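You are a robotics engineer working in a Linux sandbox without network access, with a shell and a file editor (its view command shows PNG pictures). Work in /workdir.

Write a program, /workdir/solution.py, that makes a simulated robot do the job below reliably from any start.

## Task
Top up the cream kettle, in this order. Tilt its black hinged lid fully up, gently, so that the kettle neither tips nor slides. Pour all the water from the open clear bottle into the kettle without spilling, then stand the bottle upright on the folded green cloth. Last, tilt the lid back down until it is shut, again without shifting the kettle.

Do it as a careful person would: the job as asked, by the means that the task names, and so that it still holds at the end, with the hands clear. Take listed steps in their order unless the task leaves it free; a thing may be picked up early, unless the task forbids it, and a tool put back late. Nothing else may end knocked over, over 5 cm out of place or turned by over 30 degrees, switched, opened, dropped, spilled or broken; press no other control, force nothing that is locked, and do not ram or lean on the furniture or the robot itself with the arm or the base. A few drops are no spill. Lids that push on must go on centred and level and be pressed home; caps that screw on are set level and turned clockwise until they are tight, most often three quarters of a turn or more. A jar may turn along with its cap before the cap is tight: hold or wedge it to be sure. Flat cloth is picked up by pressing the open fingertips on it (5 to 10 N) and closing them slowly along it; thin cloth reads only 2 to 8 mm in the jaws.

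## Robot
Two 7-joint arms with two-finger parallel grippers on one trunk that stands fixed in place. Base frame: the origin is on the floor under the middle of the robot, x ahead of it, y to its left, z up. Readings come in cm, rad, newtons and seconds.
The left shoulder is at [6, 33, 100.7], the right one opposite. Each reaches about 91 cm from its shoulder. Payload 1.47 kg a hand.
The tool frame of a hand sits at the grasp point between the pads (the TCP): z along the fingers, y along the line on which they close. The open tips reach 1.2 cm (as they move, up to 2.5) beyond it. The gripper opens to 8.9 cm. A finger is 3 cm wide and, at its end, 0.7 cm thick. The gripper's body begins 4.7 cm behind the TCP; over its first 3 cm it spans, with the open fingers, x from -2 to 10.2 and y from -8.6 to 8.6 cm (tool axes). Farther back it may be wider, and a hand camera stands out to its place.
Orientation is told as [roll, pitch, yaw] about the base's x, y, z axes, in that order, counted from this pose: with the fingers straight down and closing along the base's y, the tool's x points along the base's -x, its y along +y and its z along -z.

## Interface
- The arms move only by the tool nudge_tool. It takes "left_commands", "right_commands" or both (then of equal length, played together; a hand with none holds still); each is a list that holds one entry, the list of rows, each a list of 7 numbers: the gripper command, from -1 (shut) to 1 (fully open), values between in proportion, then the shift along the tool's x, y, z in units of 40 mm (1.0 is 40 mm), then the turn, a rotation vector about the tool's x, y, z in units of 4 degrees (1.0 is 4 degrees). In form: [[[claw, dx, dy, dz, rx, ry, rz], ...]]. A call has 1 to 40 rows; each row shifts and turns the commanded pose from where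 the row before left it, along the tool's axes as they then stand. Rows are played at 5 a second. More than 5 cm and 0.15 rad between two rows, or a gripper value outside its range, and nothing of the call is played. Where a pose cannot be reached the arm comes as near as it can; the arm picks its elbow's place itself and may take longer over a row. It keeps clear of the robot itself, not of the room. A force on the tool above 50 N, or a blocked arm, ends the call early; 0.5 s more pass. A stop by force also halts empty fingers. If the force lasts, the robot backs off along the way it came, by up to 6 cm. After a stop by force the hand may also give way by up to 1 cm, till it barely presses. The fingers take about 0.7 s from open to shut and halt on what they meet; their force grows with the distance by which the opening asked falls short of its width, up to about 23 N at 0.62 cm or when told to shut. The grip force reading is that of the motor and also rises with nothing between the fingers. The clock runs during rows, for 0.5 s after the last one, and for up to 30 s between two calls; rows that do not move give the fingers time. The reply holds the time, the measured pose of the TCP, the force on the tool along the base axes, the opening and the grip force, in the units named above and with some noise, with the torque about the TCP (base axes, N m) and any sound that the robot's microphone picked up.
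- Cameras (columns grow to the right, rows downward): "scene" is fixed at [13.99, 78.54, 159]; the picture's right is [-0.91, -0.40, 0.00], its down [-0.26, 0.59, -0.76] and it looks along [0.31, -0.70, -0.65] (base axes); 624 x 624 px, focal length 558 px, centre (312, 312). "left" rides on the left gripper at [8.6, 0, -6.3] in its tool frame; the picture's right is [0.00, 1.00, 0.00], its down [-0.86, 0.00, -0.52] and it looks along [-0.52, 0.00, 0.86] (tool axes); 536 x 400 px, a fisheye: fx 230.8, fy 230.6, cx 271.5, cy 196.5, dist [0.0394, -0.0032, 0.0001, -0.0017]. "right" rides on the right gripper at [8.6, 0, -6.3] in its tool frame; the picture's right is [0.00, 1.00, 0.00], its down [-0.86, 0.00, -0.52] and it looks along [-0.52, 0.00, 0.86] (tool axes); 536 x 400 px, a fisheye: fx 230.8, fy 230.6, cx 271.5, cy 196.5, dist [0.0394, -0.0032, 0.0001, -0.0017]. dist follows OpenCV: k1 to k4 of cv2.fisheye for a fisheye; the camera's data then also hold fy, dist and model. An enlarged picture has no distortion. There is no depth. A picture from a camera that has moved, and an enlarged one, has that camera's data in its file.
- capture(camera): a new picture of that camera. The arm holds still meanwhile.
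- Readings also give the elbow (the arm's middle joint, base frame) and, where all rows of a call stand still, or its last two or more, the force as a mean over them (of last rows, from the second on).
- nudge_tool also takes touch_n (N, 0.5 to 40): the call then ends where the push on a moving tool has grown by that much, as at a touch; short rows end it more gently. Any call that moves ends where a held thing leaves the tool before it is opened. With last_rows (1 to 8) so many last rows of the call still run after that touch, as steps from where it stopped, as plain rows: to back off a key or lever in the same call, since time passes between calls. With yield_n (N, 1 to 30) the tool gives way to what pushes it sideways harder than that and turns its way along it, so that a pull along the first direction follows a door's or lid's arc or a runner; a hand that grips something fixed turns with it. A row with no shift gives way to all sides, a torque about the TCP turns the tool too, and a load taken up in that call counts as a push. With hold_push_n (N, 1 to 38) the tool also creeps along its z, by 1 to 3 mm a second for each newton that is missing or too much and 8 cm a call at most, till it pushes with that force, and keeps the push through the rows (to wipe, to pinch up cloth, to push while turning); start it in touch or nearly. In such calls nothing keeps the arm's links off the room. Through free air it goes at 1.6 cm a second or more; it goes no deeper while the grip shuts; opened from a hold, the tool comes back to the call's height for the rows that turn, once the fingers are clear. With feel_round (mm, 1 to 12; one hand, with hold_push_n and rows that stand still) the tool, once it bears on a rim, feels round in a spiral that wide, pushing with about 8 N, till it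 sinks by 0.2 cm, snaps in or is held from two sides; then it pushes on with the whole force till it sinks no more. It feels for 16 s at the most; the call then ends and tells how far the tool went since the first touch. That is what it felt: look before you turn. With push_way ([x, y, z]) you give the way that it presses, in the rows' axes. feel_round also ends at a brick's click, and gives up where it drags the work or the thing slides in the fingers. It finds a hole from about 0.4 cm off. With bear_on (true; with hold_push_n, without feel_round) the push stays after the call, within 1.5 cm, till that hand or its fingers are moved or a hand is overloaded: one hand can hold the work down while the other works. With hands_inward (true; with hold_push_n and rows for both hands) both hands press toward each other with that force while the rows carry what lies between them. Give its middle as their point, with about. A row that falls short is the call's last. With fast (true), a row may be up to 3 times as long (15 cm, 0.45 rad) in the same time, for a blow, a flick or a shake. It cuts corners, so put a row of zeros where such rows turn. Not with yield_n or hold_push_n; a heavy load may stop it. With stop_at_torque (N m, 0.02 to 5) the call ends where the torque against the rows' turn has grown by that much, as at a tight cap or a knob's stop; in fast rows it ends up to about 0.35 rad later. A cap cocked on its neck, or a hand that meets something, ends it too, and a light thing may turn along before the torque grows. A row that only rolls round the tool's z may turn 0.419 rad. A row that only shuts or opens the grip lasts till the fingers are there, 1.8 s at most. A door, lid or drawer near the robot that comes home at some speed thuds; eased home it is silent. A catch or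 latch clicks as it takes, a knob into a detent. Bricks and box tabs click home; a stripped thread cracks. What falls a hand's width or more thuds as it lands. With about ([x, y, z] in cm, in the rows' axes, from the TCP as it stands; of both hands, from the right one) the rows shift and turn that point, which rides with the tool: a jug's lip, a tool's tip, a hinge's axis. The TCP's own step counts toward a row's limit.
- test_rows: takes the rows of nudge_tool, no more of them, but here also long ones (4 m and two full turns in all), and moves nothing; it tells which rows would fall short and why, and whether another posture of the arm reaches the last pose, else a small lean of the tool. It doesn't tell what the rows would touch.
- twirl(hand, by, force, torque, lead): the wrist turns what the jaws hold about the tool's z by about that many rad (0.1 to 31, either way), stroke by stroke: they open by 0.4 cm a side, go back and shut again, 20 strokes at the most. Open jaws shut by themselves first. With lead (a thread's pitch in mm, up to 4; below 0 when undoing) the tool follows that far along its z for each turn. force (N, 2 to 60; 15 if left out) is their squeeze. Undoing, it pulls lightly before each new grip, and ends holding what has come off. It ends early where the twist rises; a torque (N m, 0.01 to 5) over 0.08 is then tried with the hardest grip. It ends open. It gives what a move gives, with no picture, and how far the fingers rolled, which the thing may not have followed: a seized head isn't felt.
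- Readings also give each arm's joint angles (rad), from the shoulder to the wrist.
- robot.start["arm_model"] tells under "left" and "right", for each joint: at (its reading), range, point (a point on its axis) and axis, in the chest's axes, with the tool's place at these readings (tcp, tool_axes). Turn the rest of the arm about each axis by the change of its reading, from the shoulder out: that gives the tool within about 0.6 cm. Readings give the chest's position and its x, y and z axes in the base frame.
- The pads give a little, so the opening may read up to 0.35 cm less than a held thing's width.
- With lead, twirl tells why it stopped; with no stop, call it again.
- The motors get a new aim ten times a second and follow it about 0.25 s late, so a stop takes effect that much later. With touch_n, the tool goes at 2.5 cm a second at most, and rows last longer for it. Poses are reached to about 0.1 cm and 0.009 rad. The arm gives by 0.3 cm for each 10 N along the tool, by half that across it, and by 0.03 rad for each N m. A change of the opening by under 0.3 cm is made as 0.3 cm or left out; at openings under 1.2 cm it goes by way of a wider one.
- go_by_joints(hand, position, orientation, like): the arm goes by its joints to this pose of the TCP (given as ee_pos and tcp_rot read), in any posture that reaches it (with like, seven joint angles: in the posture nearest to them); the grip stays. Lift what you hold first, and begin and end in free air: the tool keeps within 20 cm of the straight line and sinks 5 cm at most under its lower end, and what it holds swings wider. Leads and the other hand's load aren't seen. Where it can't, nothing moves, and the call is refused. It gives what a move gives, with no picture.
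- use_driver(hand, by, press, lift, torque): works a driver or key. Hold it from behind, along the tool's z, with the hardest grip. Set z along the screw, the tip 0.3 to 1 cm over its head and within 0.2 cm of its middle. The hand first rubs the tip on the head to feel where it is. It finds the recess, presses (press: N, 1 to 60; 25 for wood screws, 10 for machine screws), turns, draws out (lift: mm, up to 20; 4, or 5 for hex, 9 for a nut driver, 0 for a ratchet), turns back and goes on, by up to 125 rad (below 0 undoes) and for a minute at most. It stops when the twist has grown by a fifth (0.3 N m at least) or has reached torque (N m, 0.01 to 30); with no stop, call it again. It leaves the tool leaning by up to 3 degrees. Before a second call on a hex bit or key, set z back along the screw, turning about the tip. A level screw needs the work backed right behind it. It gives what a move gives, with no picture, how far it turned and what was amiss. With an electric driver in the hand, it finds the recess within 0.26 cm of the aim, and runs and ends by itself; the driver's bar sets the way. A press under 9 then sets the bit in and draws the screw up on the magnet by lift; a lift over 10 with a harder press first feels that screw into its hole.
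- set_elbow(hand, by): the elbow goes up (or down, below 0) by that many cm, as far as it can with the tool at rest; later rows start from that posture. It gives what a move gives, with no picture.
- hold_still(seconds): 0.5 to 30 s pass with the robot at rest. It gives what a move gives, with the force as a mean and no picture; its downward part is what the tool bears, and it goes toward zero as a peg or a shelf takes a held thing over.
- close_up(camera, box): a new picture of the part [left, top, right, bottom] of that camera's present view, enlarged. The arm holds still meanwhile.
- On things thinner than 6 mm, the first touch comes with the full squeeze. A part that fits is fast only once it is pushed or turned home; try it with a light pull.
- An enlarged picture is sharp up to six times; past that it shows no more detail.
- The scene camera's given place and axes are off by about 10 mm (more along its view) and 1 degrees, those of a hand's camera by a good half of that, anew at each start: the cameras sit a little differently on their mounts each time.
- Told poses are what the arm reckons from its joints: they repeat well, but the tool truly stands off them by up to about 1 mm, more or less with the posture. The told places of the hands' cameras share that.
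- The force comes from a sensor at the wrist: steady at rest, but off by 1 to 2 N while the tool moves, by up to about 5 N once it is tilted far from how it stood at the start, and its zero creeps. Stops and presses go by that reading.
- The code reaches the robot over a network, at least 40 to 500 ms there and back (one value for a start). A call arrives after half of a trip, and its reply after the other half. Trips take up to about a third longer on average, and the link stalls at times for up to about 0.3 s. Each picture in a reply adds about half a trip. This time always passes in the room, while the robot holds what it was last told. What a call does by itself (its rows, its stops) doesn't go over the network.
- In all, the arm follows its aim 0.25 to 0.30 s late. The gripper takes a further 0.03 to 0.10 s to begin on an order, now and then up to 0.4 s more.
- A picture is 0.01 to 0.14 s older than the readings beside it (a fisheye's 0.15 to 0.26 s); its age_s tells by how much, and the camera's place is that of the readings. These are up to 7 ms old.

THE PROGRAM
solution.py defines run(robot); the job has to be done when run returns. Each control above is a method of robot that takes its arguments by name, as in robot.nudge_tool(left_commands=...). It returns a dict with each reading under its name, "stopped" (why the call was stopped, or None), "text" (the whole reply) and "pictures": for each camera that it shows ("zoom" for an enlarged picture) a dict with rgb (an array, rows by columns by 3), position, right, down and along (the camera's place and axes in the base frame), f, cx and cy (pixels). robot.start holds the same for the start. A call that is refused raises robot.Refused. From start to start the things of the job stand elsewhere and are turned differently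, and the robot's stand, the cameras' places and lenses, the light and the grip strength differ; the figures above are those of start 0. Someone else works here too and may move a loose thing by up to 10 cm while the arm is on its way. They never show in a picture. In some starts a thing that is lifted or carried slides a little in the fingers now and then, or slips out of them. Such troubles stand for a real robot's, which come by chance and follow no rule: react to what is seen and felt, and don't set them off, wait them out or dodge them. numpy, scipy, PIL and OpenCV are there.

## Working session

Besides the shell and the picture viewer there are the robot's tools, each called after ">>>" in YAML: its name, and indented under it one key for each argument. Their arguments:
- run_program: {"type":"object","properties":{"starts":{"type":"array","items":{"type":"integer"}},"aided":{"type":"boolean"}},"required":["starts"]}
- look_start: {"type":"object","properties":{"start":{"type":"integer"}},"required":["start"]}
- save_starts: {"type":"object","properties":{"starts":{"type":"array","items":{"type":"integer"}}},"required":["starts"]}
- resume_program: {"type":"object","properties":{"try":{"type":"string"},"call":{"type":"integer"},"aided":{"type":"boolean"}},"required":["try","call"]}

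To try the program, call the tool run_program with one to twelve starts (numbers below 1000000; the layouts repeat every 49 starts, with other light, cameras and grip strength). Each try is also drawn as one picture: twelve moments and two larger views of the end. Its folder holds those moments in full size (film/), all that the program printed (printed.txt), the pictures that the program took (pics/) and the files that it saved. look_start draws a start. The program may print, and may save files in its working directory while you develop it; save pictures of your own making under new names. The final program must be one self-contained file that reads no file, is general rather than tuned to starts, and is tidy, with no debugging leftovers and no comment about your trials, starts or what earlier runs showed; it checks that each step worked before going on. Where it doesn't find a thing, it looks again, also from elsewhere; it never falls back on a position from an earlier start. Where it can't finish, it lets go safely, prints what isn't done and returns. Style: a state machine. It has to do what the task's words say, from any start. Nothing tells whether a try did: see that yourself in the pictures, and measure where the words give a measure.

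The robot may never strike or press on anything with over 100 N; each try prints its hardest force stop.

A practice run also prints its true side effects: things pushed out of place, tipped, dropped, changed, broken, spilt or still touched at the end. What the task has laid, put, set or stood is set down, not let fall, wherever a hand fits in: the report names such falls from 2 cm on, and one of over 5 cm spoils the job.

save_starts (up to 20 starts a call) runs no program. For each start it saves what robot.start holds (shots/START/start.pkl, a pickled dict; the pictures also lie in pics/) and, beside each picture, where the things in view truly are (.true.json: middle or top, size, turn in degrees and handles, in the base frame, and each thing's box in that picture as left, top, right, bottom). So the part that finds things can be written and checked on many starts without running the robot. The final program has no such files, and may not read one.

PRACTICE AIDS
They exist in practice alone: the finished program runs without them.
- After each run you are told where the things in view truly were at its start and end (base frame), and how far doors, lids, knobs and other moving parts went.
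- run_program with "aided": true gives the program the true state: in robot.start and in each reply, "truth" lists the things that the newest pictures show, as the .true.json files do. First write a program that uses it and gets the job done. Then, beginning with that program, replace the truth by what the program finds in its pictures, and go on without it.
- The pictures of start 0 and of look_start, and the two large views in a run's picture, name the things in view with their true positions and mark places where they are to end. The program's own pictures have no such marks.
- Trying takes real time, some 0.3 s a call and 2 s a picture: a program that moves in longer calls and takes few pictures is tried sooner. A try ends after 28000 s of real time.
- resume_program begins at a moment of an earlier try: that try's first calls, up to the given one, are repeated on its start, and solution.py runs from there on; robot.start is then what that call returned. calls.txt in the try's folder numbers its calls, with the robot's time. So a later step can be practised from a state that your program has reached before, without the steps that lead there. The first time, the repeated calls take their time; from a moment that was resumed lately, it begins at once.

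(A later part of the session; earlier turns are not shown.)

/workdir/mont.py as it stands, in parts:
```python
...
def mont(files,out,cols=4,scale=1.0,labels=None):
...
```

View /workdir/end_046.png

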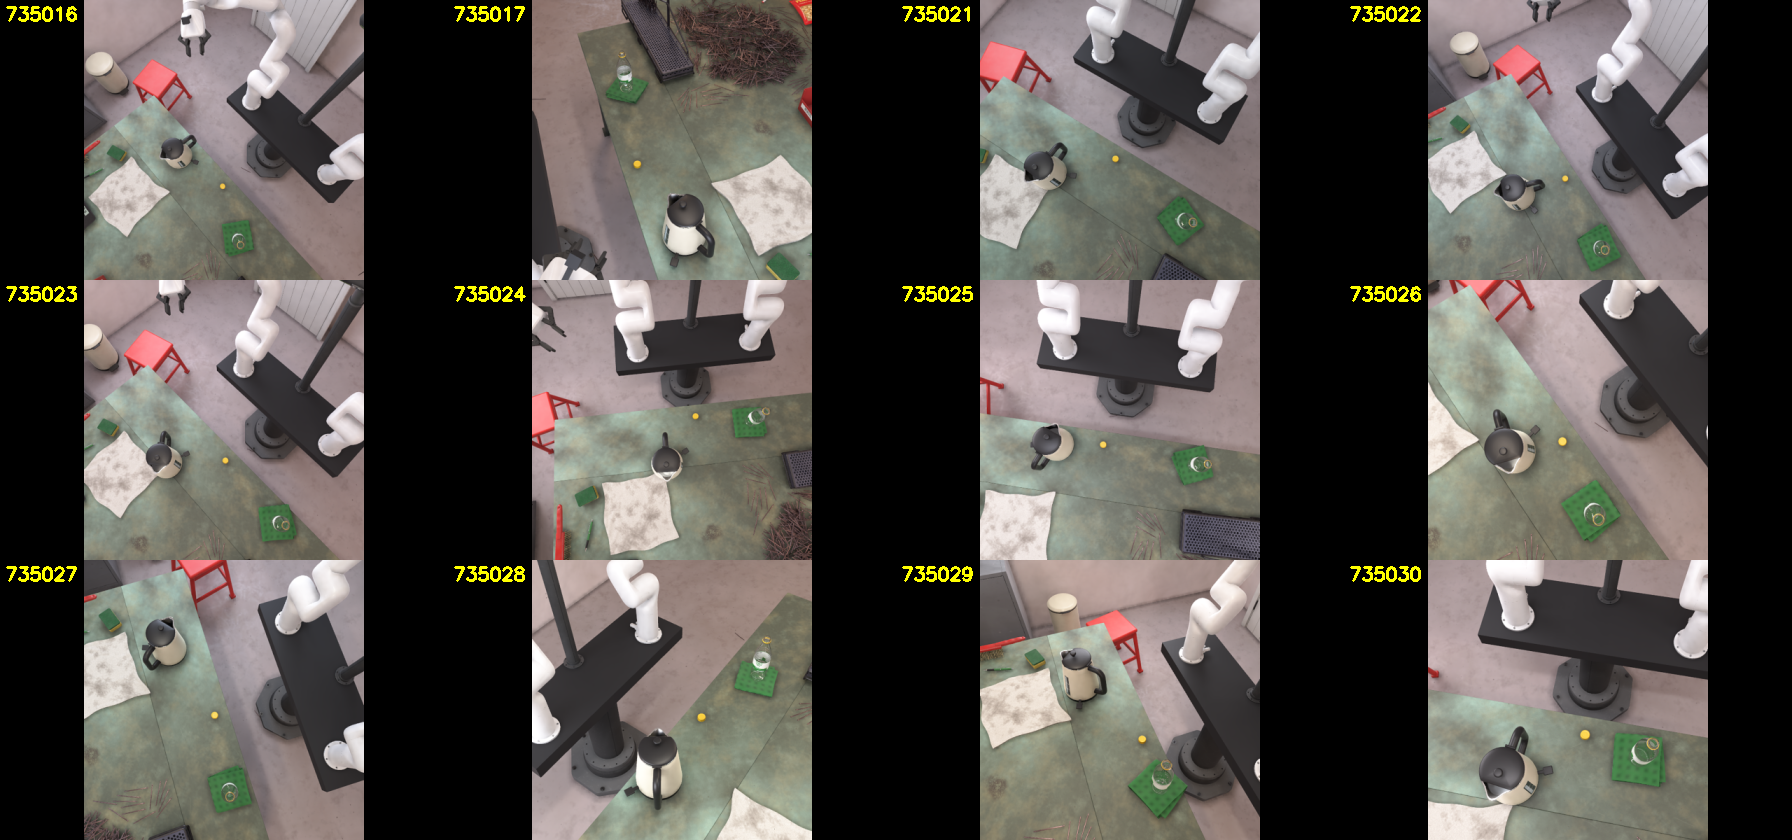

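View /workdir/drain_046.png

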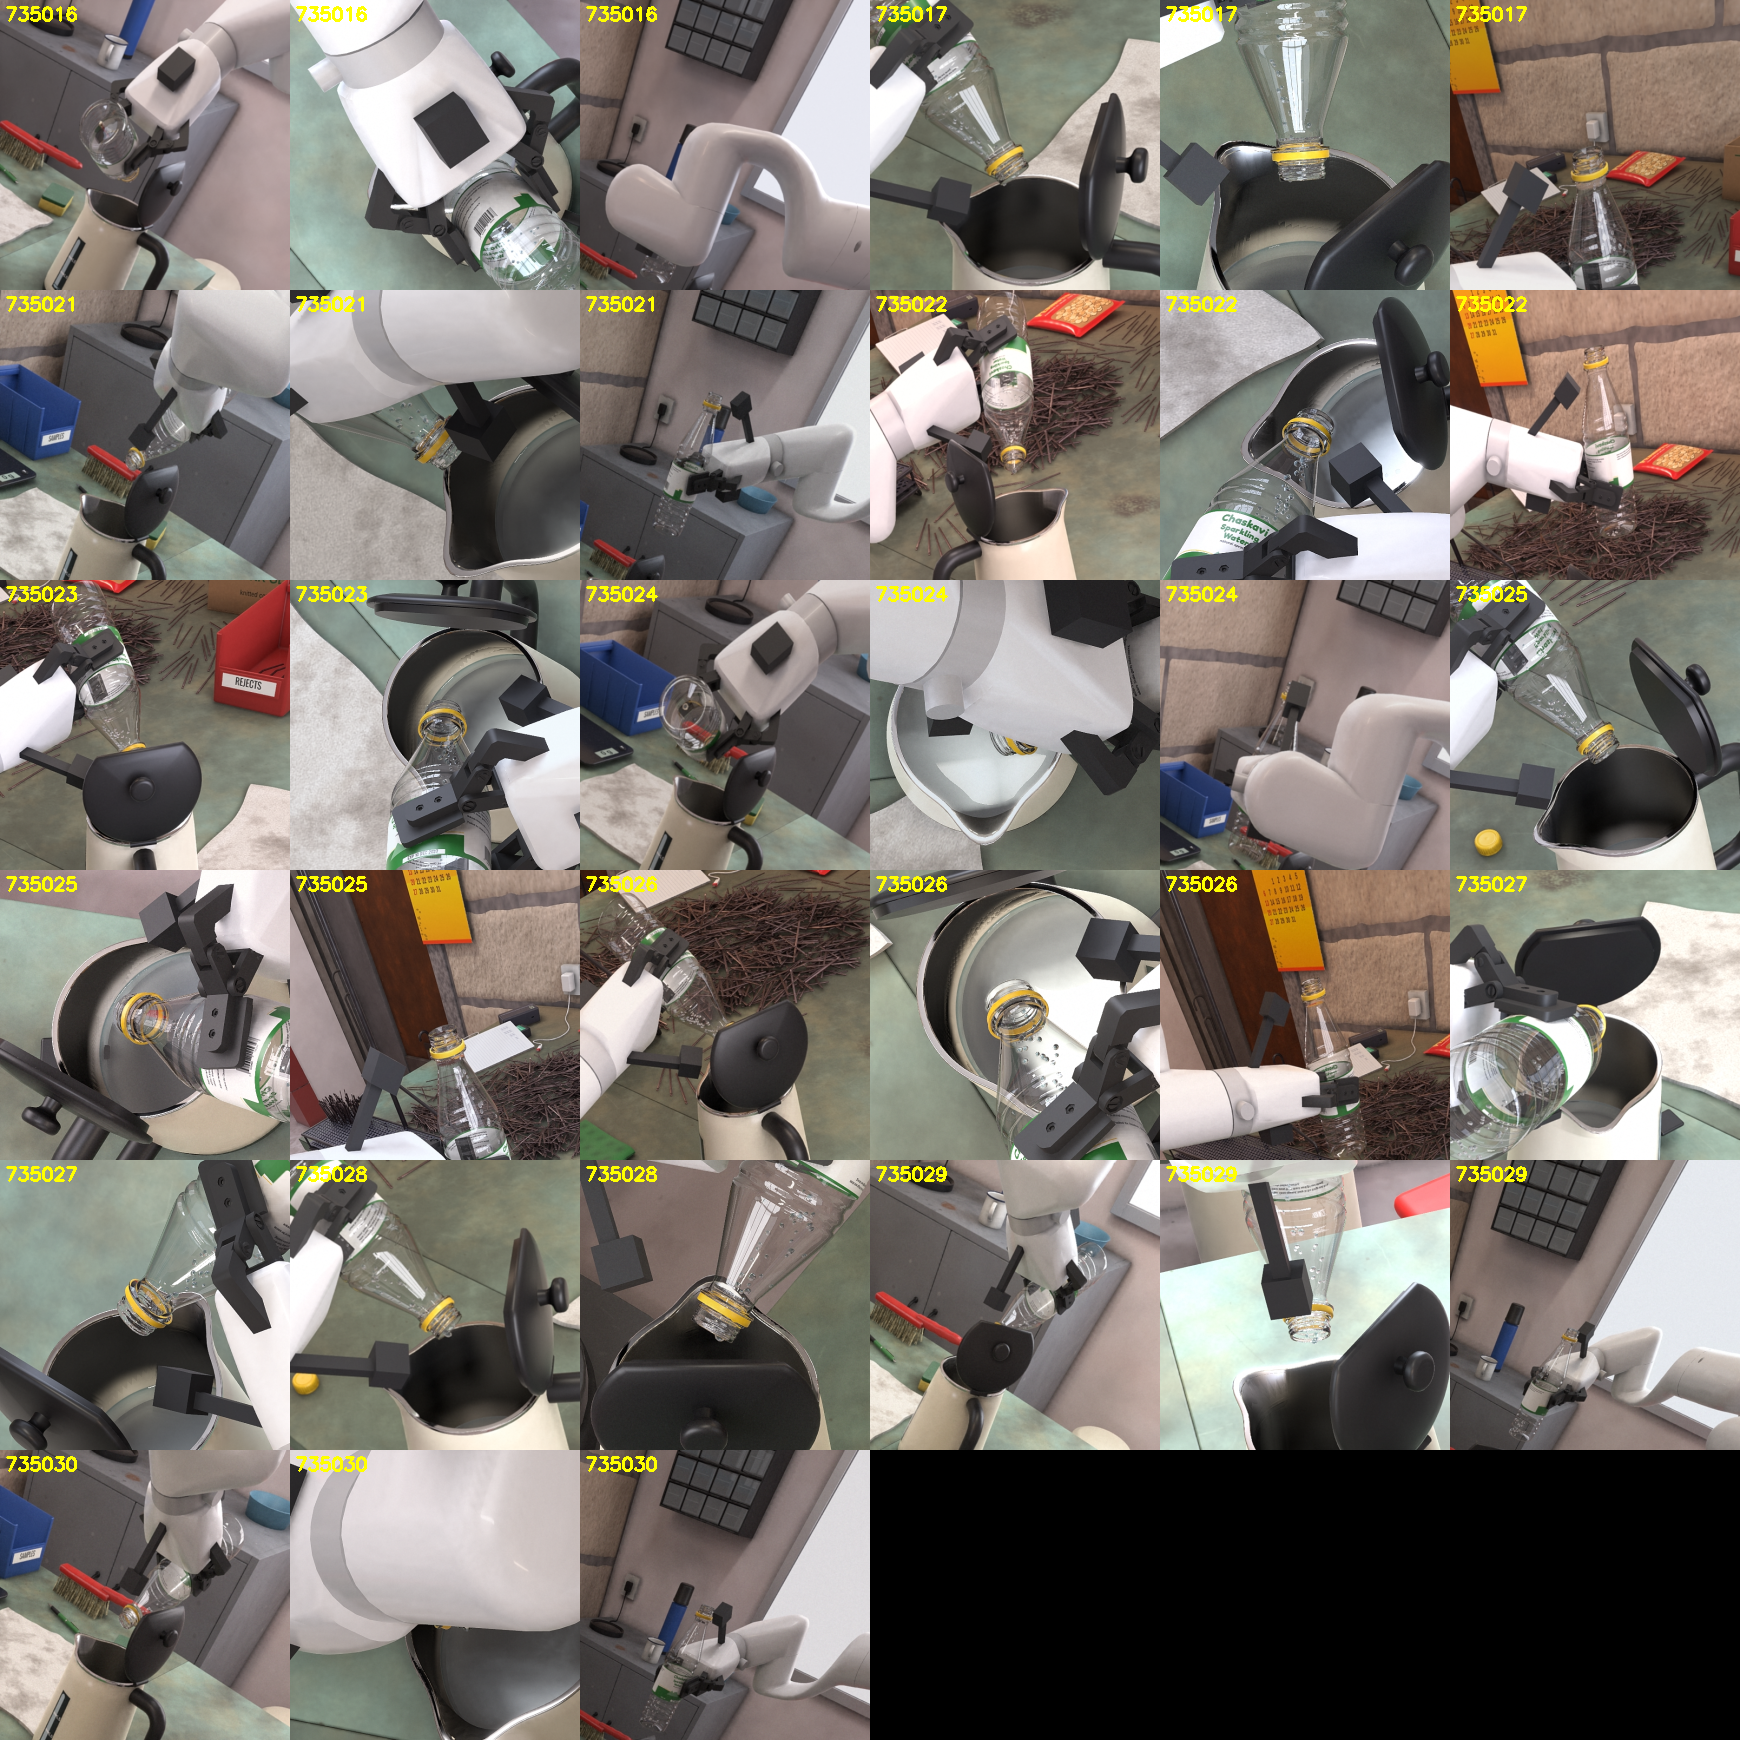

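```bash
cd /workdir; for s in 735017 735029; do echo == $s; awk '$2>215 && $2<275' runs/046_start$s/calls.txt | cut -c1-80 | tr '\n' ';'; echo; ls runs/046_start$s/pics | grep png | sed -n 25,110p | tr '\n' ' '; echo; done; cat mont.py show.py | head -40
```

```text
== 735017
144 215.4 s close_up;145 219.0 s nudge_tool;146 219.3 s close_up;147 219.7 s close_up;148 223.1 s nudge_tool;149 223.3 s close_up;150 223.7 s close_up;151 227.5 s nudge_tool;152 229.9 s nudge_tool;153 230.2 s close_up;154 230.6 s close_up;155 235.8 s nudge_tool;156 236.1 s close_up;157 236.5 s close_up;158 239.0 s go_by_joints;159 240.4 s go_by_joints;160 241.7 s go_by_joints;161 242.0 s test_rows;162 242.3 s capture;163 242.7 s close_up;164 243.1 s close_up;165 243.6 s close_up;166 244.0 s close_up;167 244.4 s close_up;168 249.1 s nudge_tool;169 249.4 s capture;170 249.8 s close_up;171 250.2 s close_up;172 250.7 s capture;173 251.1 s close_up;174 251.6 s close_up;175 256.5 s nudge_tool;176 256.8 s capture;177 257.2 s capture;178 257.6 s capture;179 258.6 s close_up;180 259.1 s close_up;181 259.5 s close_up;182 263.3 s capture;183 263.7 s close_up;184 264.1 s close_up;185 264.6 s capture;186 265.0 s close_up;187 265.4 s close_up;188 267.8 s go_by_joints;189 269.3 s go_by_joints;190 270.5 s go_by_joints;191 270.8 s test_rows;192 274.2 s nudge_tool;193 274.5 s capture;194 274.9 s close_up;
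084_zoom.png 086_zoom.png 087_right.png 089_zoom.png 135_left.png 136_right.png 137_scene.png 138_zoom.png 139_zoom.png 140_zoom.png 141_zoom.png 142_zoom.png 143_zoom.png 158_zoom.png 159_zoom.png 160_zoom.png 164_zoom.png 165_zoom.png 166_zoom.png 170_zoom.png 171_zoom.png 172_zoom.png 174_zoom.png 175_zoom.png 177_zoom.png 178_zoom.png 182_zoom.png 183_zoom.png 185_zoom.png 186_zoom.png 192_left.png 193_zoom.png 194_zoom.png 195_zoom.png 196_zoom.png 197_zoom.png 199_left.png 200_zoom.png 201_zoom.png 202_left.png 203_zoom.png 204_zoom.png 207_left.png 208_right.png 209_scene.png 210_zoom.png 211_zoom.png 212_zoom.png 213_left.png 214_zoom.png 215_zoom.png 216_left.png 217_zoom.png 218_zoom.png 225_left.png 226_zoom.png 227_zoom.png 228_left.png 229_right.png 230_scene.png 232_left.png 233_zoom.png 234_zoom.png 235_left.png 236_right.png 237_scene.png 254_left.png 255_right.png 256_scene.png 257_zoom.png 258_zoom.png 259_zoom.png 260_zoom.png 261_zoom.png 262_zoom.png 274_zoom.png 275_zoom.png 276_zoom.png 279_zoom.png 280_zoom.png 281_zoom.png 285_zoom.png 286_zoom.png 288_zoom.png 289_zoom.png 291_zoom.png 
== 735029
135 216.0 s go_by_joints;136 216.3 s test_rows;137 216.6 s close_up;138 217.0 s close_up;139 217.4 s close_up;140 223.4 s nudge_tool;141 227.2 s nudge_tool;142 227.5 s close_up;143 227.9 s close_up;144 228.4 s close_up;145 234.4 s nudge_tool;146 235.6 s nudge_tool;147 235.9 s close_up;148 236.3 s close_up;149 239.7 s nudge_tool;150 240.0 s close_up;151 240.4 s close_up;152 243.9 s nudge_tool;153 244.1 s close_up;154 244.6 s close_up;155 248.3 s nudge_tool;156 250.8 s nudge_tool;157 251.0 s close_up;158 251.4 s close_up;159 256.8 s nudge_tool;160 257.0 s close_up;161 257.4 s close_up;162 260.9 s close_up;163 261.4 s close_up;164 263.4 s go_by_joints;165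 263.7 s test_rows;166 267.1 s nudge_tool;167 267.3 s close_up;168 267.7 s close_up;169 268.2 s capture;170 268.6 s capture;171 269.0 s capture;172 272.2 s nudge_tool;173 272.4 s close_up;174 272.8 s close_up;175 273.3 s capture;176 273.7 s capture;177 274.1 s capture;
092_zoom.png 094_zoom.png 095_right.png 096_zoom.png 144_left.png 145_right.png 146_scene.png 147_zoom.png 148_zoom.png 149_zoom.png 150_zoom.png 151_zoom.png 152_zoom.png 165_zoom.png 166_zoom.png 167_zoom.png 171_zoom.png 172_zoom.png 173_zoom.png 176_zoom.png 177_zoom.png 180_zoom.png 181_zoom.png 183_zoom.png 184_zoom.png 187_zoom.png 188_zoom.png 191_zoom.png 192_zoom.png 193_zoom.png 194_zoom.png 198_zoom.png 199_zoom.png 200_left.png 201_right.png 202_scene.png 204_zoom.png 205_zoom.png 206_left.png 207_right.png 208_scene.png 225_left.png 226_right.png 227_scene.png 228_zoom.png 229_zoom.png 230_zoom.png 231_zoom.png 232_zoom.png 233_zoom.png 245_zoom.png 246_zoom.png 247_zoom.png 251_zoom.png 252_zoom.png 253_zoom.png 256_zoom.png 257_zoom.png 259_zoom.png 260_zoom.png 262_zoom.png 263_zoom.png 267_zoom.png 268_zoom.png 270_zoom.png 271_zoom.png 287_zoom.png 288_zoom.png 289_zoom.png 290_zoom.png 291_zoom.png 293_zoom.png 294_zoom.png 295_zoom.png 296_zoom.png 297_zoom.png 300_zoom.png 301_zoom.png 302_zoom.png 303_right.png 304_zoom.png 312_zoom.png 313_zoom.png 316_zoom.png 317_zoom.png 328_zoom.png 
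import sys, cv2, numpy as np
def mont(files,out,cols=4,scale=1.0,labels=None):
    ims=[cv2.imread(f) if isinstance(f,str) else f for f in files]
    ims=[cv2.resize(i,None,fx=scale,fy=scale,interpolation=cv2.INTER_AREA if scale<1 else cv2.INTER_CUBIC) for i in ims]
    h=max(i.shape[0] for i in ims);w=max(i.shape[1] for i in ims)
    rows=(len(ims)+cols-1)//cols
    M=np.zeros((rows*h,cols*w,3),np.uint8)
    for n,i in enumerate(ims):
        if labels: i=i.copy(); cv2.putText(i,str(labels[n]),(5,20),0,0.6,(0,255,255),2)
        M[n//cols*h:n//cols*h+i.shape[0],n%cols*w:n%cols*w+i.shape[1]]=i
    cv2.imwrite(out,M)
from aided import *; from mont import mont; import sys,glob
def looks(n): 
    n=str(n); L=pickle.load(open((glob.glob(f'/workdir/runs/{int(n):03d}_*/looks.pkl')[0] if n.isdigit() else f'/workdir/runs/{n}/looks.pkl'),'rb'))
    for l in L: l['views']=[unpack(v) for v in l['views']]
    return L
if __name__=='__main__':
    L=looks(sys.argv[1]); print([(i,l['kind'][:4]) for i,l in enumerate(L)])
    V=[(i,v) for i in map(int,sys.argv[3:]) for v in L[i]['views']]
    mont([v.picture['rgb'][...,::-1] for i,v in V],'view/a.png',int(3/float(sys.argv[2])),float(sys.argv[2]),[f'{i} {v.camera}' for i,v in V])
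```

```bash
cd /workdir; python - <<'E'
from mont import mont
import cv2
f=[f'runs/046_start735017/pics/{n}.png' for n in ['182_zoom','183_zoom','185_zoom','186_zoom','192_left','193_zoom','194_zoom','199_left','200_zoom','201_zoom','213_left','214_zoom']]
f+=[f'runs/046_start735029/pics/{n}.png' for n in ['183_zoom','184_zoom','187_zoom','188_zoom','191_zoom','192_zoom']]
ims=[]
for x in f:
    i=cv2.imread(x); s=300/max(i.shape[:2]); ims.append(cv2.resize(i,None,fx=s,fy=s,interpolation=cv2.INTER_AREA))
mont(ims,'view/slip.png',6,1.0,[x.split('start')[1][3:6]+' '+x.split('/')[-1][:-4] for x in f])
E
grep -n "def grip" -B2 -A48 final.py | sed -n 1,80p; grep -n "HIGHEST_GRIP\|^GRIPS\|^VEERS\|^GRIP_JAWS" final.py
```

```text
1416-        return replace(scene, cloth=middle) if share > 0.5 else scene
1417-
1418:    def grip(self, tool, grip):
1419-        """The tool's pose in the frame of the bottle that it holds, which may have slid and turned between the pads.
1420-
1421-        A slide counts only if it is more than the cameras that show it can be wrong by."""
1422-        neck = tool @ inverse(grip) @ pose(place=RING_HEIGHT * UP)
1423-        ring, count = fit_ring(self.cameras.all_close(place_of(neck), 8.0), neck, 3.5, (0.5, 0.5, 0.5))
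1424-        slide = carried(inverse(neck), ring) * [1.0, 0.0, 1.0]
1425-        if norm(slide) < (0.5 if count > 1 else 1.0):
1426-            return grip
1427-        lean = pose(turn([0.0, 1.0, 0.0], 0.35 * slide[0] / (RING_HEIGHT - grip[2, 3])), slide)
1428-        return pose(place=RING_HEIGHT * UP) @ inverse(lean) @ pose(place=-RING_HEIGHT * UP) @ grip
1429-
1430-
1431-# ------------------------------------------------------------------------------------------------
1432-# The job
1433-# ------------------------------------------------------------------------------------------------
1434-
1435-# Where the right camera stands, what it looks at and how it is rolled; the left one mirrors this.
1436-PARKED = ((30.0, -56.0, 138.0), (54.0, -12.0, BENCH), 0.0)
1437-LOOKOUTS = (((46.0, -30.0, 126.0), (56.0, -18.0, BENCH), -1.0), ((54.0, -14.0, 130.0), (58.0, -8.0, BENCH), 0.7))
1438-# How far off a thing may turn out to be without a new plan.
1439-LEEWAY_OF_THINGS = {"kettle": 1.5, "bottle": 1.5, "cloth": 2.5, "fallen": 4.0}
1440-# How far the hand gives way to a newton on the knob, and the most that the freely swinging lid resists with.
1441-GIVE = 0.014
1442-HINGE_DRAG = 1.6
1443-
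1444-
1445-class State(Enum):
1446-    SURVEY = "survey the bench"
1447-    LOOK = "see what is left to do"
1448-    RAISE_LID = "tilt the lid up"
1449-    TAKE = "take the bottle"
1450-    PICK_UP = "pick the fallen bottle up"
1451-    LAY = "lay the bottle down nearer"
1452-    POUR = "pour the water into the kettle"
1453-    STAND = "stand the bottle down"
1454-    LOWER_LID = "tilt the lid shut"
1455-    RECOVER = "get clear"
1456-    DONE = "done"
1457-
1458-
1459-# How many setbacks and how many visits a state may have, where that is not as usual.
1460-PATIENCE = {State.LOOK: (3, 40), State.RECOVER: (5, 40)}
1461-
1462-
1463-class Job:
1464-    """The state machine: each step does its part, checks it and names the next state."""
1465-
1466-    def __init__(self, robot):
517:GRIP_JAWS = 6.4
521:GRIPS = ((15.0, 9.3), (20.0, 7.5), (5.0, 8.5), (3.0, 7.3), (10.0, 6.5), (25.0, 6.0))
522:HIGHEST_GRIP = 11.0
524:VEERS = ((-2.0, 0.0), (0.0, 2.0))
1790:        if hold.grip[2, 3] > HIGHEST_GRIP:
```

View /workdir/view/slip.png

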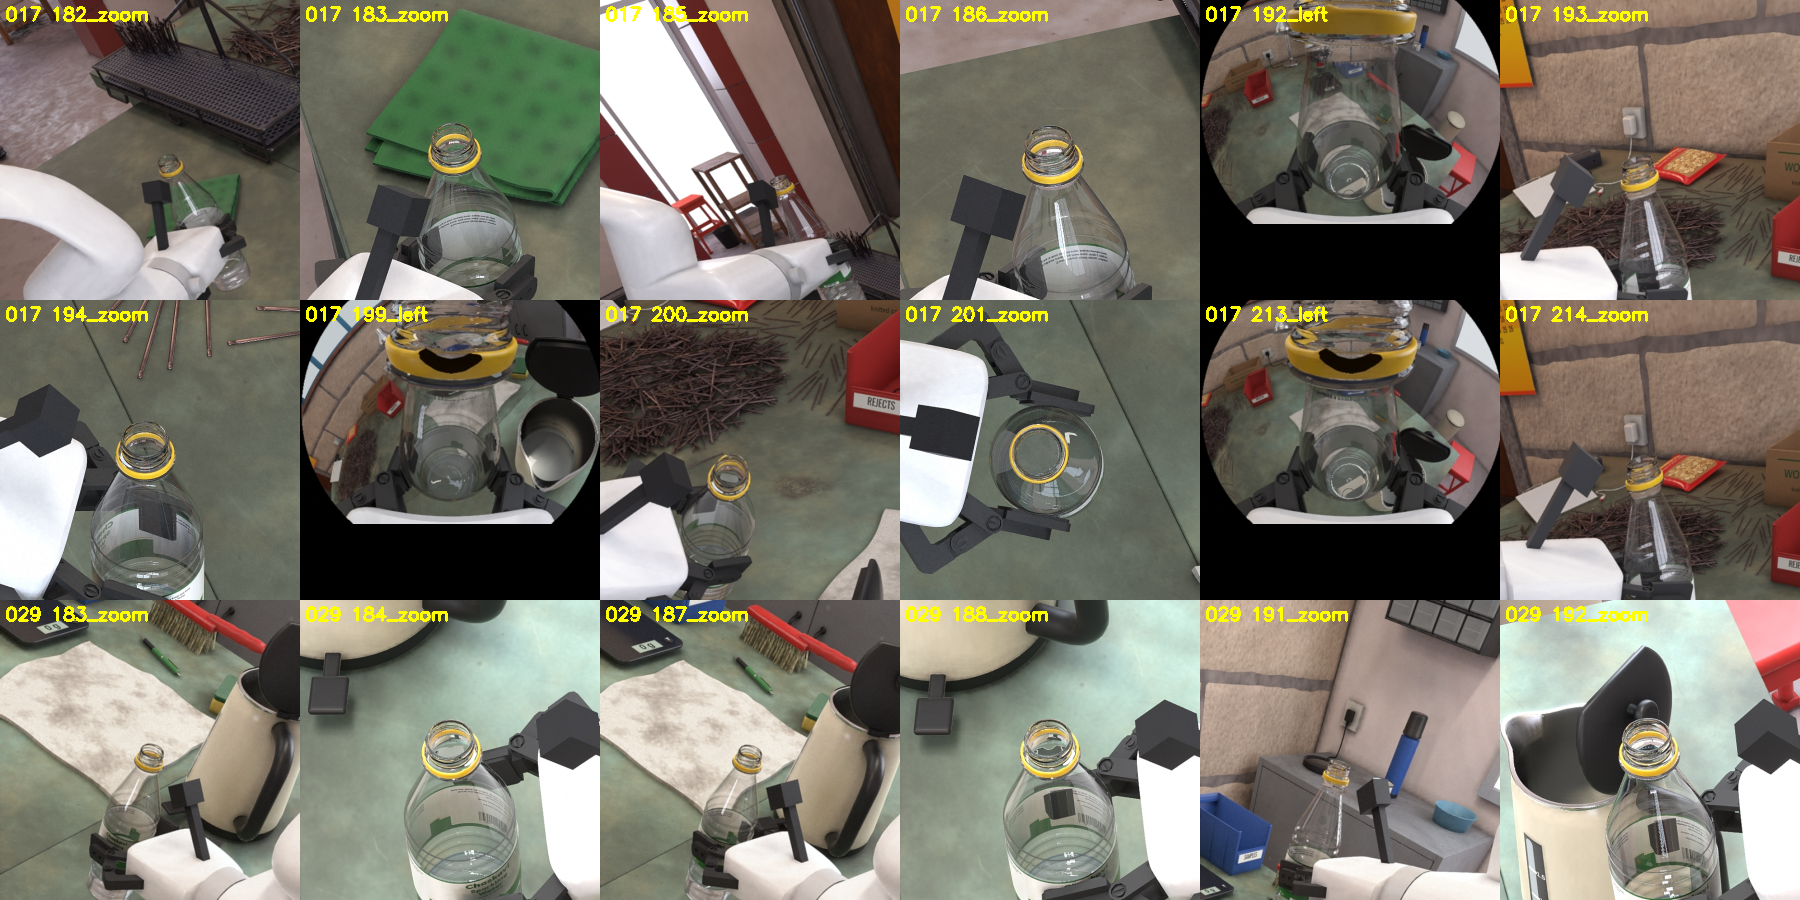

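```bash
cd /workdir; sed -n 270,690p final.py
```

```text
@dataclass
class Scene:
    """What is known of the bench: the kettle's pose, the lid's angle, the standing bottle's foot,
    the cloth's top and, if the bottle has fallen, its pose with x pointing down.

    For planning it also holds the balls round the idle arm and the share of the margins that may be given up."""
    kettle: np.ndarray = None
    lid: float = 0.0
    bottle: np.ndarray = None
    cloth: np.ndarray = None
    fallen: np.ndarray = None
    idle_arm: tuple = None
    leeway: float = 0.0

    def body_gap(self, points):
        p = carried(inverse(self.kettle), points)
        x, y, z = p[..., 0], p[..., 1], p[..., 2]
        body = outside(np.hypot(x, y) - np.clip(6.1 - 0.095 * z, 6.1, 7.8), z + 0.25)
        spout = outside(np.hypot(x + 6.0, y) - 1.9, np.abs(z + 1.6) - 1.4)
        handle = outside(np.abs(x - 10.0) - 4.2, np.abs(y) - 1.3, z + 0.4)
        switch = norm(p - [5.5, -9.5, -17.5]) - 3.0
        return np.minimum.reduce([body, spout, handle, switch])

    def lid_gap(self, points, angle):
        p = carried(inverse(self.kettle @ lid_swing(angle)), points)
        plate = outside(np.maximum(np.hypot(p[..., 0], p[..., 1]) - LID_RADIUS, LID_CHORD - p[..., 0]),
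                        np.abs(p[..., 2] - 0.35) - 0.65)
        return np.minimum(plate, norm(p - KNOB) - 1.5)

    def bottle_gap(self, points):
        p = points - self.bottle
        radius = np.interp(p[..., 2], [12.8, 17.0], [BOTTLE_RADIUS, 1.6])
        return outside(norm(p[..., :2]) - radius, p[..., 2] - BOTTLE_HEIGHT)

    def gap(self, balls, lid=None):
        """Each ball's distance from the kettle, its lid and the standing bottle."""
        points, radii = balls
        gaps = [np.full(points.shape[:-1], 99.0)]
        if self.kettle is not None:
            gaps += [self.body_gap(points), self.lid_gap(points, self.lid if lid is None else lid)]
        if self.bottle is not None:
            gaps.append(self.bottle_gap(points))
        return np.minimum.reduce(gaps) - radii


def slack(arm, q, scene, opening, lid=None, held=None, at_knob=False, floor=BENCH + 2.5):
    """How comfortable postures are: below 0 they may not be used, 1 is all that can be wished for.

    held is the bottle's pose in the tool frame; floor is the height that hand and forearm keep above."""
    limb, hand, tool = arm.balls(q, opening)
    hand_gap = scene.gap(hand, lid)
    if at_knob:
        hand_gap = hand_gap[..., FINGER_BALLS:]
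    upper, wrist = [(limb[0][..., part, :], limb[1][part]) for part in (UPPER_ARM, WRIST)]
    mast = (np.array([(0.0, 0.0, z) for z in range(80, 170, 10)]), np.full(9, 7.0))
    outer = (np.concatenate([limb[0][..., 6:, :], hand[0][..., 8:, :]], -2), np.concatenate([limb[1][6:], hand[1][8:]]))
    elbow_flung_out = np.minimum(q[..., 1] - 0.7, -1.0 - q[..., 0])
    slacks = [
        np.maximum(1.0 - 2.0 * elbow_flung_out, 0.3),
        (np.minimum(q - arm.low, arm.high - q).min(-1) - 0.08) / 0.3,
        (q[..., 1] + 1.0) / 0.3, (q[..., 3] - 0.6) / 0.35, (2.85 - q[..., 3]) / 0.3, (2.65 - q[..., 5]) / 0.3,
        (hand_gap.min(-1) - 0.8) / 2.0,
        (scene.gap(limb, lid).min(-1) - 2.0) / 4.0,
        (lowest(hand) - floor) / 2.0, (lowest(limb) - floor) / 3.0,
        (ball_gap(hand, upper) - 4.0) / 5.0, (ball_gap(wrist, upper) - 1.0) / 3.0, (ball_gap(outer, mast) - 3.0) / 5.0]
    slacks += [(norm(q - posture) - 0.6) / 0.5 for posture in arm.shunned]
    if scene.idle_arm is not None:
        slacks.append((ball_gap(outer, scene.idle_arm) - 5.0) / 6.0)
    if held is not None:
        bottle = bottle_balls(tool @ held)
        slacks += [(scene.gap(bottle, lid).min(-1) - 0.8) / 1.5, (ball_gap(bottle, limb) - 2.0) / 4.0]
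    return np.minimum(np.minimum.reduce(slacks) + scene.leeway, 1.0)


# ------------------------------------------------------------------------------------------------
# Planning: a way is a dict of the free choices in a move, with the postures that belong to them
# ------------------------------------------------------------------------------------------------

class Ways:
    """Many ways to do one thing, rehearsed side by side; each is scored by its tightest moment."""

    def __init__(self, arm, values):
        self.arm, self.values = arm, values

    def __getitem__(self, name):
        return self.values[name]

    def __setitem__(self, name, value):
        self.values[name] = value

    def keep(self, which):
        self.values = {name: value[which] for name, value in self.values.items()}

    def begin(self, goals):
        self["q"], miss = self.arm.solve(self["first"], goals, 14)
        self["first"], self["score"] = self["q"], np.ones(len(miss))
        self.keep(np.all([miss < 0.1, *(norm(self["q"] - posture) > 0.5 for posture in self.arm.dead_ends)], 0))

    def follow(self, goals, scene, opening, **situation):
        """Goes through the goals, each a stack with one pose for each way, and drops the hopeless ways."""
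        for goal in goals if len(self["q"]) else []:
            before = self.arm.tool_pose(self["q"])
            stride = norm(place_of(goal) - place_of(before)) / 25 + norm(turn_vector(rot_of(inverse(before) @ goal)))
            q, miss = self.arm.solve(self["q"], goal, 4)
            haste = np.abs(q - self["q"]).max(-1) / (stride + 0.03)
            self["q"] = q
            self["score"] = np.minimum.reduce([self["score"], 1.2 - 10 * miss, (5.0 - haste) / 2.5,
                                               0.3 + 3.5 * self.arm.agility(q),
                                               slack(self.arm, q, scene, opening, **situation)])
        self.keep(self["score"] > -1.5)


def search(arm, spans, rehearse, rng, count, rounds, near=None):
    """Breeds ways whose values lie within spans and gives the best, or None.

    rehearse(ways) begins and follows them and gives the liking for each; near is a posture to stay close to."""
    ways = Ways(arm, {name: rng.uniform(*span, count) for name, span in spans.items()})
    ways["first"] = arm.seeds(count, rng)
    if near is not None:
        ways["first"][::2] = near + rng.normal(0, 0.3, ways["first"][::2].shape)
    for age in range(rounds):
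        if age:
            ways.keep(np.repeat(np.arange(len(ways["q"])), 8))
            change = 0.1 * 0.75 ** age * (np.arange(len(ways["q"])) % 8 > 0)
            for name, (low, high) in spans.items():
                ways[name] = np.clip(ways[name] + rng.normal(0, change * min(high - low, 2.5)), low, high)
            ways["first"] = ways["first"] + rng.normal(0, 2.5, ways["first"].shape) * change[:, None]
        liking = rehearse(ways)
        strain = norm(ways["first"][:, 2:] - NATURAL[2:]) if near is None else 2 * norm(ways["first"] - near)
        ways["merit"] = ways["score"] + liking - 0.05 * strain
        ways.keep(np.argsort(-ways["merit"] - 10 * (ways["score"] >= 0))[:30])
        if not len(ways["q"]):
            return None
    best = {name: value[0] for name, value in ways.values.items()}
    return dict(best, hand=arm.hand) if best["score"] >= 0 else None


def best_of(ways, enough=0.75):
    """The first way that is comfortable enough, else the best of them all, else None."""
    best = None
    for way in filter(None, ways):
        if way["score"] >= enough and (best is None or way["merit"] > best["merit"]):
            return way
        best = max(way, best or way, key=lambda w: w["merit"])
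    return best


def hovering(arm, tool, draw=0.15):
    """The pose above this one that has the hand up in the airway, drawn to the shoulder by a share of its rise."""
    balls = hand_balls(JAW_SPAN)
    low = (carried(tool[..., None, :, :], balls[:, :3])[..., 2] - balls[:, 3]).min(-1)
    rise = np.maximum(AIRWAY + 2.5 - low, 1.0)
    outward = heading(bearing(place_of(tool) - arm.shoulder))
    return shifted(tool, rise[..., None] * (UP - np.asarray(draw)[..., None] * outward))


def plan_posture(arm, goal, scene, rng, near=None):
    """A way whose first posture has the empty hand at goal, up in the airway."""
    def rehearse(ways):
        ways.begin(goal)
        ways.follow([goal], scene, JAW_SPAN, floor=AIRWAY)
        return 0.0

    return search(arm, {}, rehearse, rng, 150, 2, near)


def righted(tool, held):
    """The tool's nearest pose at which the held bottle is upright."""
    axis = (tool @ held)[..., :3, 2]
    return pose(turn(unit(np.cross(axis, UP)), np.arccos(np.clip(axis[..., 2], -1, 1))) @ rot_of(tool), place_of(tool))


def plan_route(arm, start, goal, scene, rng, held=None):
    """Postures that lead through the airway from start to goal, with an upright bottle kept so; or None."""
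    def ease_of(q):
        return slack(arm, q, scene, JAW_SPAN, held=held, floor=AIRWAY if held is None else AIRWAY - 6.0)

    ends = [min(0.0, ease_of(q)) - 0.1 for q in (start, goal)]
    allowed = np.interp(np.arange(1, 25), [0, 5, 19, 24], [ends[0], 0.0, 0.0, ends[1]])[:, None]
    farthest = max(60.0, *(place_of(arm.tool_pose(q))[0] + 3.0 for q in (start, goal)))
    steps = np.linspace(0, 1, 9)[1:, None, None]
    for count, spread in ((1, 0.0), (60, 0.15), (150, 0.3), (300, 0.6), (400, 1.0)):
        stray = (rng.normal([0, -0.6, 0, 0, 0, 0, 0], 1, (count, 7)) + rng.normal(0, 0.5, (2, count, 7))) * spread
        vias = np.clip(start + (goal - start) * np.array([1 / 3, 2 / 3])[:, None, None] + stray, arm.low, arm.high)
        stops = [np.tile(start, (count, 1)), *vias, np.tile(goal, (count, 1))]
        path = np.concatenate([a + (b - a) * steps for a, b in zip(stops, stops[1:])])
        miss = np.zeros(path.shape[:2])
        if held is not None and (arm.tool_pose(start) @ held)[2, 2] > 0.5:
            path[:-1], miss[:-1] = arm.solve(path[:-1], righted(arm.tool_pose(path[:-1]), held), 6)
        hops = norm(np.diff(path, axis=0, prepend=stops[0][None]))
        ease = (ease_of(path) - allowed).min(0)
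        usable = (ease >= 0) & (miss.max(0) < 1) & (hops.max(0) < 0.5)
        usable &= place_of(arm.tool_pose(path))[..., 0].max(0) <= farthest
        if usable.any():
            return path[:, np.argmax(np.where(usable, np.minimum(ease, 0.5) - 0.2 * hops.sum(0), -np.inf))]
    return None


# ------------------------------------------------------------------------------------------------
# Planning the lid's swing
# ------------------------------------------------------------------------------------------------

KNOB_JAWS = 5.0
KNOB_APPROACH = 6.0


def knob_pose(kettle, angle, way, back=0.0):
    """The tool's pose when the pads pinch the knob with their corners, which keeps them clear of the lid.

    The way's spin turns the line of the pads away from the hinge's direction and its lean tilts the fingers
    about that line. Its slip is how far the knob turns between the pads while the lid swings."""
    lean = way["lean"] + way["slip"] * angle / LID_OPEN
    rot = turn(UP, way["spin"]) @ TOOL_DOWN @ turn([0.0, 1.0, 0.0], lean)
    corner = np.clip(2 * way["lean"] + way["slip"], -0.6, 0.6)
    knob_in_tool = np.multiply.outer(corner, [-1.0, 0.0, 0.0]) + [0.0, 0.0, 1.65 + back]
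    return kettle @ lid_swing(angle) @ pose(rot, KNOB - rotated(rot, knob_in_tool))


def plan_lid(arm, scene, rng, slip):
    """A way to carry the knob between the shut and the open lid, with so much slip at the most."""
    def rehearse(ways):
        def at(angle, back=0.0):
            return knob_pose(scene.kettle, angle, ways, back)

        def leave(angle, name):
            ways["on knob"] = ways["q"]
            ways.follow([at(angle, KNOB_APPROACH / 2)], scene, KNOB_JAWS, lid=angle, at_knob=True)
            off = at(angle, KNOB_APPROACH)
            ways.follow([off] + between(off, hovering(arm, off), 2), scene, KNOB_JAWS, lid=angle)
            ways[name], ways["q"] = ways["q"], ways["on knob"]

        ways.begin(at(LID_OPEN))
        ways.keep((ways["lean"] > -1.2) & (ways["lean"] + ways["slip"] > -1.2) & (ways["lean"] + ways["slip"] < 1.66))
        ways.follow([at(LID_OPEN)], scene, KNOB_JAWS, lid=LID_OPEN, at_knob=True)
        leave(LID_OPEN, "open")
        for angle in np.linspace(LID_OPEN, 0, 8)[1:]:
            ways.follow([at(angle)], scene, 2 * KNOB_RADIUS, lid=angle, at_knob=True)
        leave(0.0, "shut")
        return -0.3 * np.abs(ways["slip"]) - 0.15 * np.abs(ways["lean"] - 0.4) - 0.05 * np.abs(np.sin(ways["spin"]))

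    return search(arm, {"spin": (-3.5, 3.5), "lean": (-1.2, 1.45), "slip": (-slip, slip)}, rehearse, rng, 2000, 4)


# ------------------------------------------------------------------------------------------------
# Planning with the bottle
# ------------------------------------------------------------------------------------------------

GRIP_JAWS = 6.4
BOTTLE_APPROACH = 9.0
CARRYING_HEIGHT = BENCH + 28.0
# How far the fingers point down (degrees) and how high up they take the bottle, the most liked first.
GRIPS = ((15.0, 9.3), (20.0, 7.5), (5.0, 8.5), (3.0, 7.3), (10.0, 6.5), (25.0, 6.0))
HIGHEST_GRIP = 11.0
FULL_TILT = np.radians(120.0)
VEERS = ((-2.0, 0.0), (0.0, 2.0))
# Tilt in degrees; how far the lip stands short of the kettle's axis; how high it stands over the hinge.
POUR_CURVE = np.array([(0, 11.0, 29.5), (20, 6.5, 22.0), (35, 4.0, 17.0), (45, 3.0, 13.5), (60, 2.5, 9.0),
                       (75, 2.2, 6.0), (90, 1.8, 4.2), (110, 1.2, 3.6), (130, 0.6, 3.6)])


def bottle_grip(pitch, height, short=0.6):
    """The tool's pose in the bottle's frame: fingers along x, pitched down and short of the axis, the camera on top."""
    level = np.array([[0.0, 0.0, 1.0], [0.0, -1.0, 0.0], [1.0, 0.0, 0.0]])
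    return pose(turn([0.0, 1.0, 0.0], np.radians(pitch)) @ level, [-short, 0.0, height])


def upright(foot, way, back=0.0):
    """The frame of a bottle that stands at foot, or so far back from it toward the hand."""
    return pose(turn(UP, way["facing"]), foot - back * heading(way["facing"]))


def aloft(foot, way):
    return upright(np.append(foot[:2], CARRYING_HEIGHT), way)


def pouring(kettle, way, tilt):
    """The bottle's frame at this tilt, with its lip on the curve that leads over the kettle's opening.

    The way's veer is the angle between the fingers and the tilt; a wary way keeps the lip farther from the lid."""
    short, high = (np.interp(np.degrees(tilt), POUR_CURVE[:, 0], POUR_CURVE[:, i]) for i in (1, 2))
    toward, wary = heading(way["facing"] + way["veer"]), np.asarray(way["wary"])[..., None]
    tip = turn(np.cross(UP, toward), tilt)
    lip = place_of(kettle) - (short + wary) * toward + (high + 3.0 * wary) * UP - (0.5 + wary) * kettle[:3, 0]
    return pose(tip @ turn(UP, way["facing"]), lip - rotated(tip, BOTTLE_HEIGHT * UP + MOUTH_RADIUS * toward))


def facings(arm, place, spread):
    middle = bearing(place - arm.shoulder)
    return middle - spread, middle + spread


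def plan_stand(arm, foot, grip, scene, rng, near=None):
    """A way to stand the held bottle on foot and leave it there; backward, it is a way to take it."""
    def rehearse(ways):
        ways.begin(aloft(foot, ways) @ grip)
        frames = [aloft(foot, ways)] + between(aloft(foot, ways), upright(foot, ways), 4)
        ways.follow([frame @ grip for frame in frames], replace(scene, bottle=None), GRIP_JAWS, held=inverse(grip))
        ways.follow([upright(foot, ways, back) @ grip for back in (0.0, 4.5)], replace(scene, bottle=None), JAW_SPAN)
        off = upright(foot, ways, BOTTLE_APPROACH) @ grip
        ways.follow([off] + between(off, hovering(arm, off), 4), replace(scene, bottle=foot), JAW_SPAN)
        ways["hover"] = ways["q"]
        return -0.15 * ways["facing"] ** 2

    return search(arm, {"facing": facings(arm, foot, 1.5)}, rehearse, rng, 400, 3, near)


def plan_pour(arm, grip, scene, rng, veers, near=None):
    """A way to empty the held bottle into the open kettle."""
    scene = replace(scene, bottle=None)

    def rehearse(ways):
        ways.begin(pouring(scene.kettle, ways, FULL_TILT) @ grip)
        for tilt in np.linspace(FULL_TILT, 0, 11):
            ways.follow([pouring(scene.kettle, ways, tilt) @ grip], scene, GRIP_JAWS, held=inverse(grip))
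        ways["ready"] = ways["q"]
        return -0.15 * np.abs(np.abs(ways["veer"]) - np.pi / 2) - 0.15 * ways["wary"]

    spans = {"facing": facings(arm, place_of(scene.kettle), 2.0), "veer": veers, "wary": (0.0, 1.0)}
    way = search(arm, spans, rehearse, rng, 1200, 5, near)
    return way and dict(way, kettle=scene.kettle, grip=grip)


def can_carry(arm, start, goal, grip, scene, rng):
    return plan_route(arm, start, goal, replace(scene, bottle=None), rng, inverse(grip)) is not None


def plan_take_and_pour(arm, grip, veers, scene, rng):
    """A way to take the bottle that leads on to a way to pour; its "pour" is that one."""
    pour = plan_pour(arm, grip, scene, rng, veers)
    take = pour and plan_stand(arm, scene.bottle, grip, scene, rng, near=pour["ready"])
    if not take or not can_carry(arm, take["first"], pour["ready"], grip, scene, rng):
        return None
    score = min(take["score"], pour["score"])
    return dict(take, grip=grip, pour=pour, score=score, merit=pour["merit"] - pour["score"] + score)


def plan_shift(arm, grip, scene, rng):
    """A way to take the bottle that leads on to standing it on the cloth."""
    stand = plan_stand(arm, scene.cloth, grip, scene, rng)
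    take = stand and plan_stand(arm, scene.bottle, grip, scene, rng, near=stand["first"])
    if not take or not can_carry(arm, take["first"], stand["first"], grip, scene, rng):
        return None
    return dict(take, grip=grip, score=min(take["score"], stand["score"]), merit=min(take["merit"], stand["merit"]))


# ------------------------------------------------------------------------------------------------
# Planning with a bottle that has slipped out of the fingers and lies on the bench
# ------------------------------------------------------------------------------------------------

# Grips from which it can be stood up, and grips that reach farther but only serve to fetch it nearer.
PICKING_GRIPS = ((15.0, 9.3, 1.0), (0.0, 9.3, 1.0), (25.0, 7.0, 1.0), (-10.0, 11.0, 1.0), (40.0, 11.5, 1.0))
FETCHING_GRIPS = ((-20.0, 6.5, 1.2), (-35.0, 5.0, 1.2), (-45.0, 4.0, 1.2), (-5.0, 5.0, 1.4))


def lying(ring, yaw):
    """The pose of a bottle that lies with its ring there and its mouth pointing that way."""
    along = heading(yaw)
    down = np.broadcast_to(-UP, along.shape)
    return pose(np.stack([down, np.cross(along, down), along], -1), ring - RING_HEIGHT * along)


def leaning(berth, way, back=0.0):
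    """The frame of a lying bottle, turned about its axis by the way's lean; or so far back toward the hand."""
    return berth @ pose(turn(UP, way["lean"]), -back * heading(way["lean"]))


def plan_lay(arm, berth, grip, scene, rng):
    """A way to lay the held bottle in the pose berth and leave it there; backward, it is a way to pick it up."""
    def rehearse(ways):
        ways.begin(leaning(berth, ways) @ grip)
        ways.follow([leaning(berth, ways) @ grip], scene, JAW_SPAN, floor=BENCH - 0.2)
        off = leaning(berth, ways, BOTTLE_APPROACH) @ grip
        ways.follow([off] + between(off, hovering(arm, off, ways["draw"]), 4), scene, JAW_SPAN, held=inverse(grip))
        ways["hover"] = ways["q"]
        return -0.5 * np.abs(ways["lean"]) - 0.2 * ways["draw"]

    way = search(arm, {"lean": (-0.7, 0.7), "draw": (0.0, 0.9)}, rehearse, rng, 400, 3)
    return way and dict(way, berth=berth, grip=grip)


def plan_pick(arm, grip, foot, scene, rng):
    """A way to pick the fallen bottle up that leads on to standing it on foot."""
    pick = plan_lay(arm, scene.fallen, grip, scene, rng)
    stand = pick and plan_stand(arm, foot, grip, scene, rng, near=pick["hover"])
    if not stand or not can_carry(arm, pick["hover"], stand["first"], grip, scene, rng):
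        return None
    return dict(pick, score=min(pick["score"], stand["score"]))


# ------------------------------------------------------------------------------------------------
# Moving and feeling
# ------------------------------------------------------------------------------------------------

class Trouble(Exception):
    """A step has not gone as it should."""


def other(hand):
    return HANDS[1 - HANDS.index(hand)]


def paced(start, goals, stride, swing):
    """Evenly timed poses from start through the goals, with a soft start and a soft end."""
    corners = [start, *goals]
    efforts = [max(norm(place_of(b) - place_of(a)) / stride, norm(turn_vector(rot_of(inverse(a) @ b))) / swing, 1e-6)
               for a, b in zip(corners, corners[1:])]
    marks = np.concatenate([[0.0], np.cumsum(efforts)])
    count = int(np.ceil(marks[-1])) + (3 if marks[-1] > 1 else 0)
    speeds = np.minimum(np.minimum(np.arange(1, count + 1), np.arange(count, 0, -1)), 4.0)
    out = []
    for at in np.interp(np.cumsum(speeds) / speeds.sum() * marks[-1], marks, np.arange(len(marks))):
        leg = min(int(at), len(goals) - 1)
        out.append(blend(corners[leg], corners[leg + 1], at - leg))
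    return out


@dataclass
class Hold:
    """The bottle in a hand: the tool's pose in its frame, the way to pour it and whether it is on that way."""
    hand: str
    grip: np.ndarray
```

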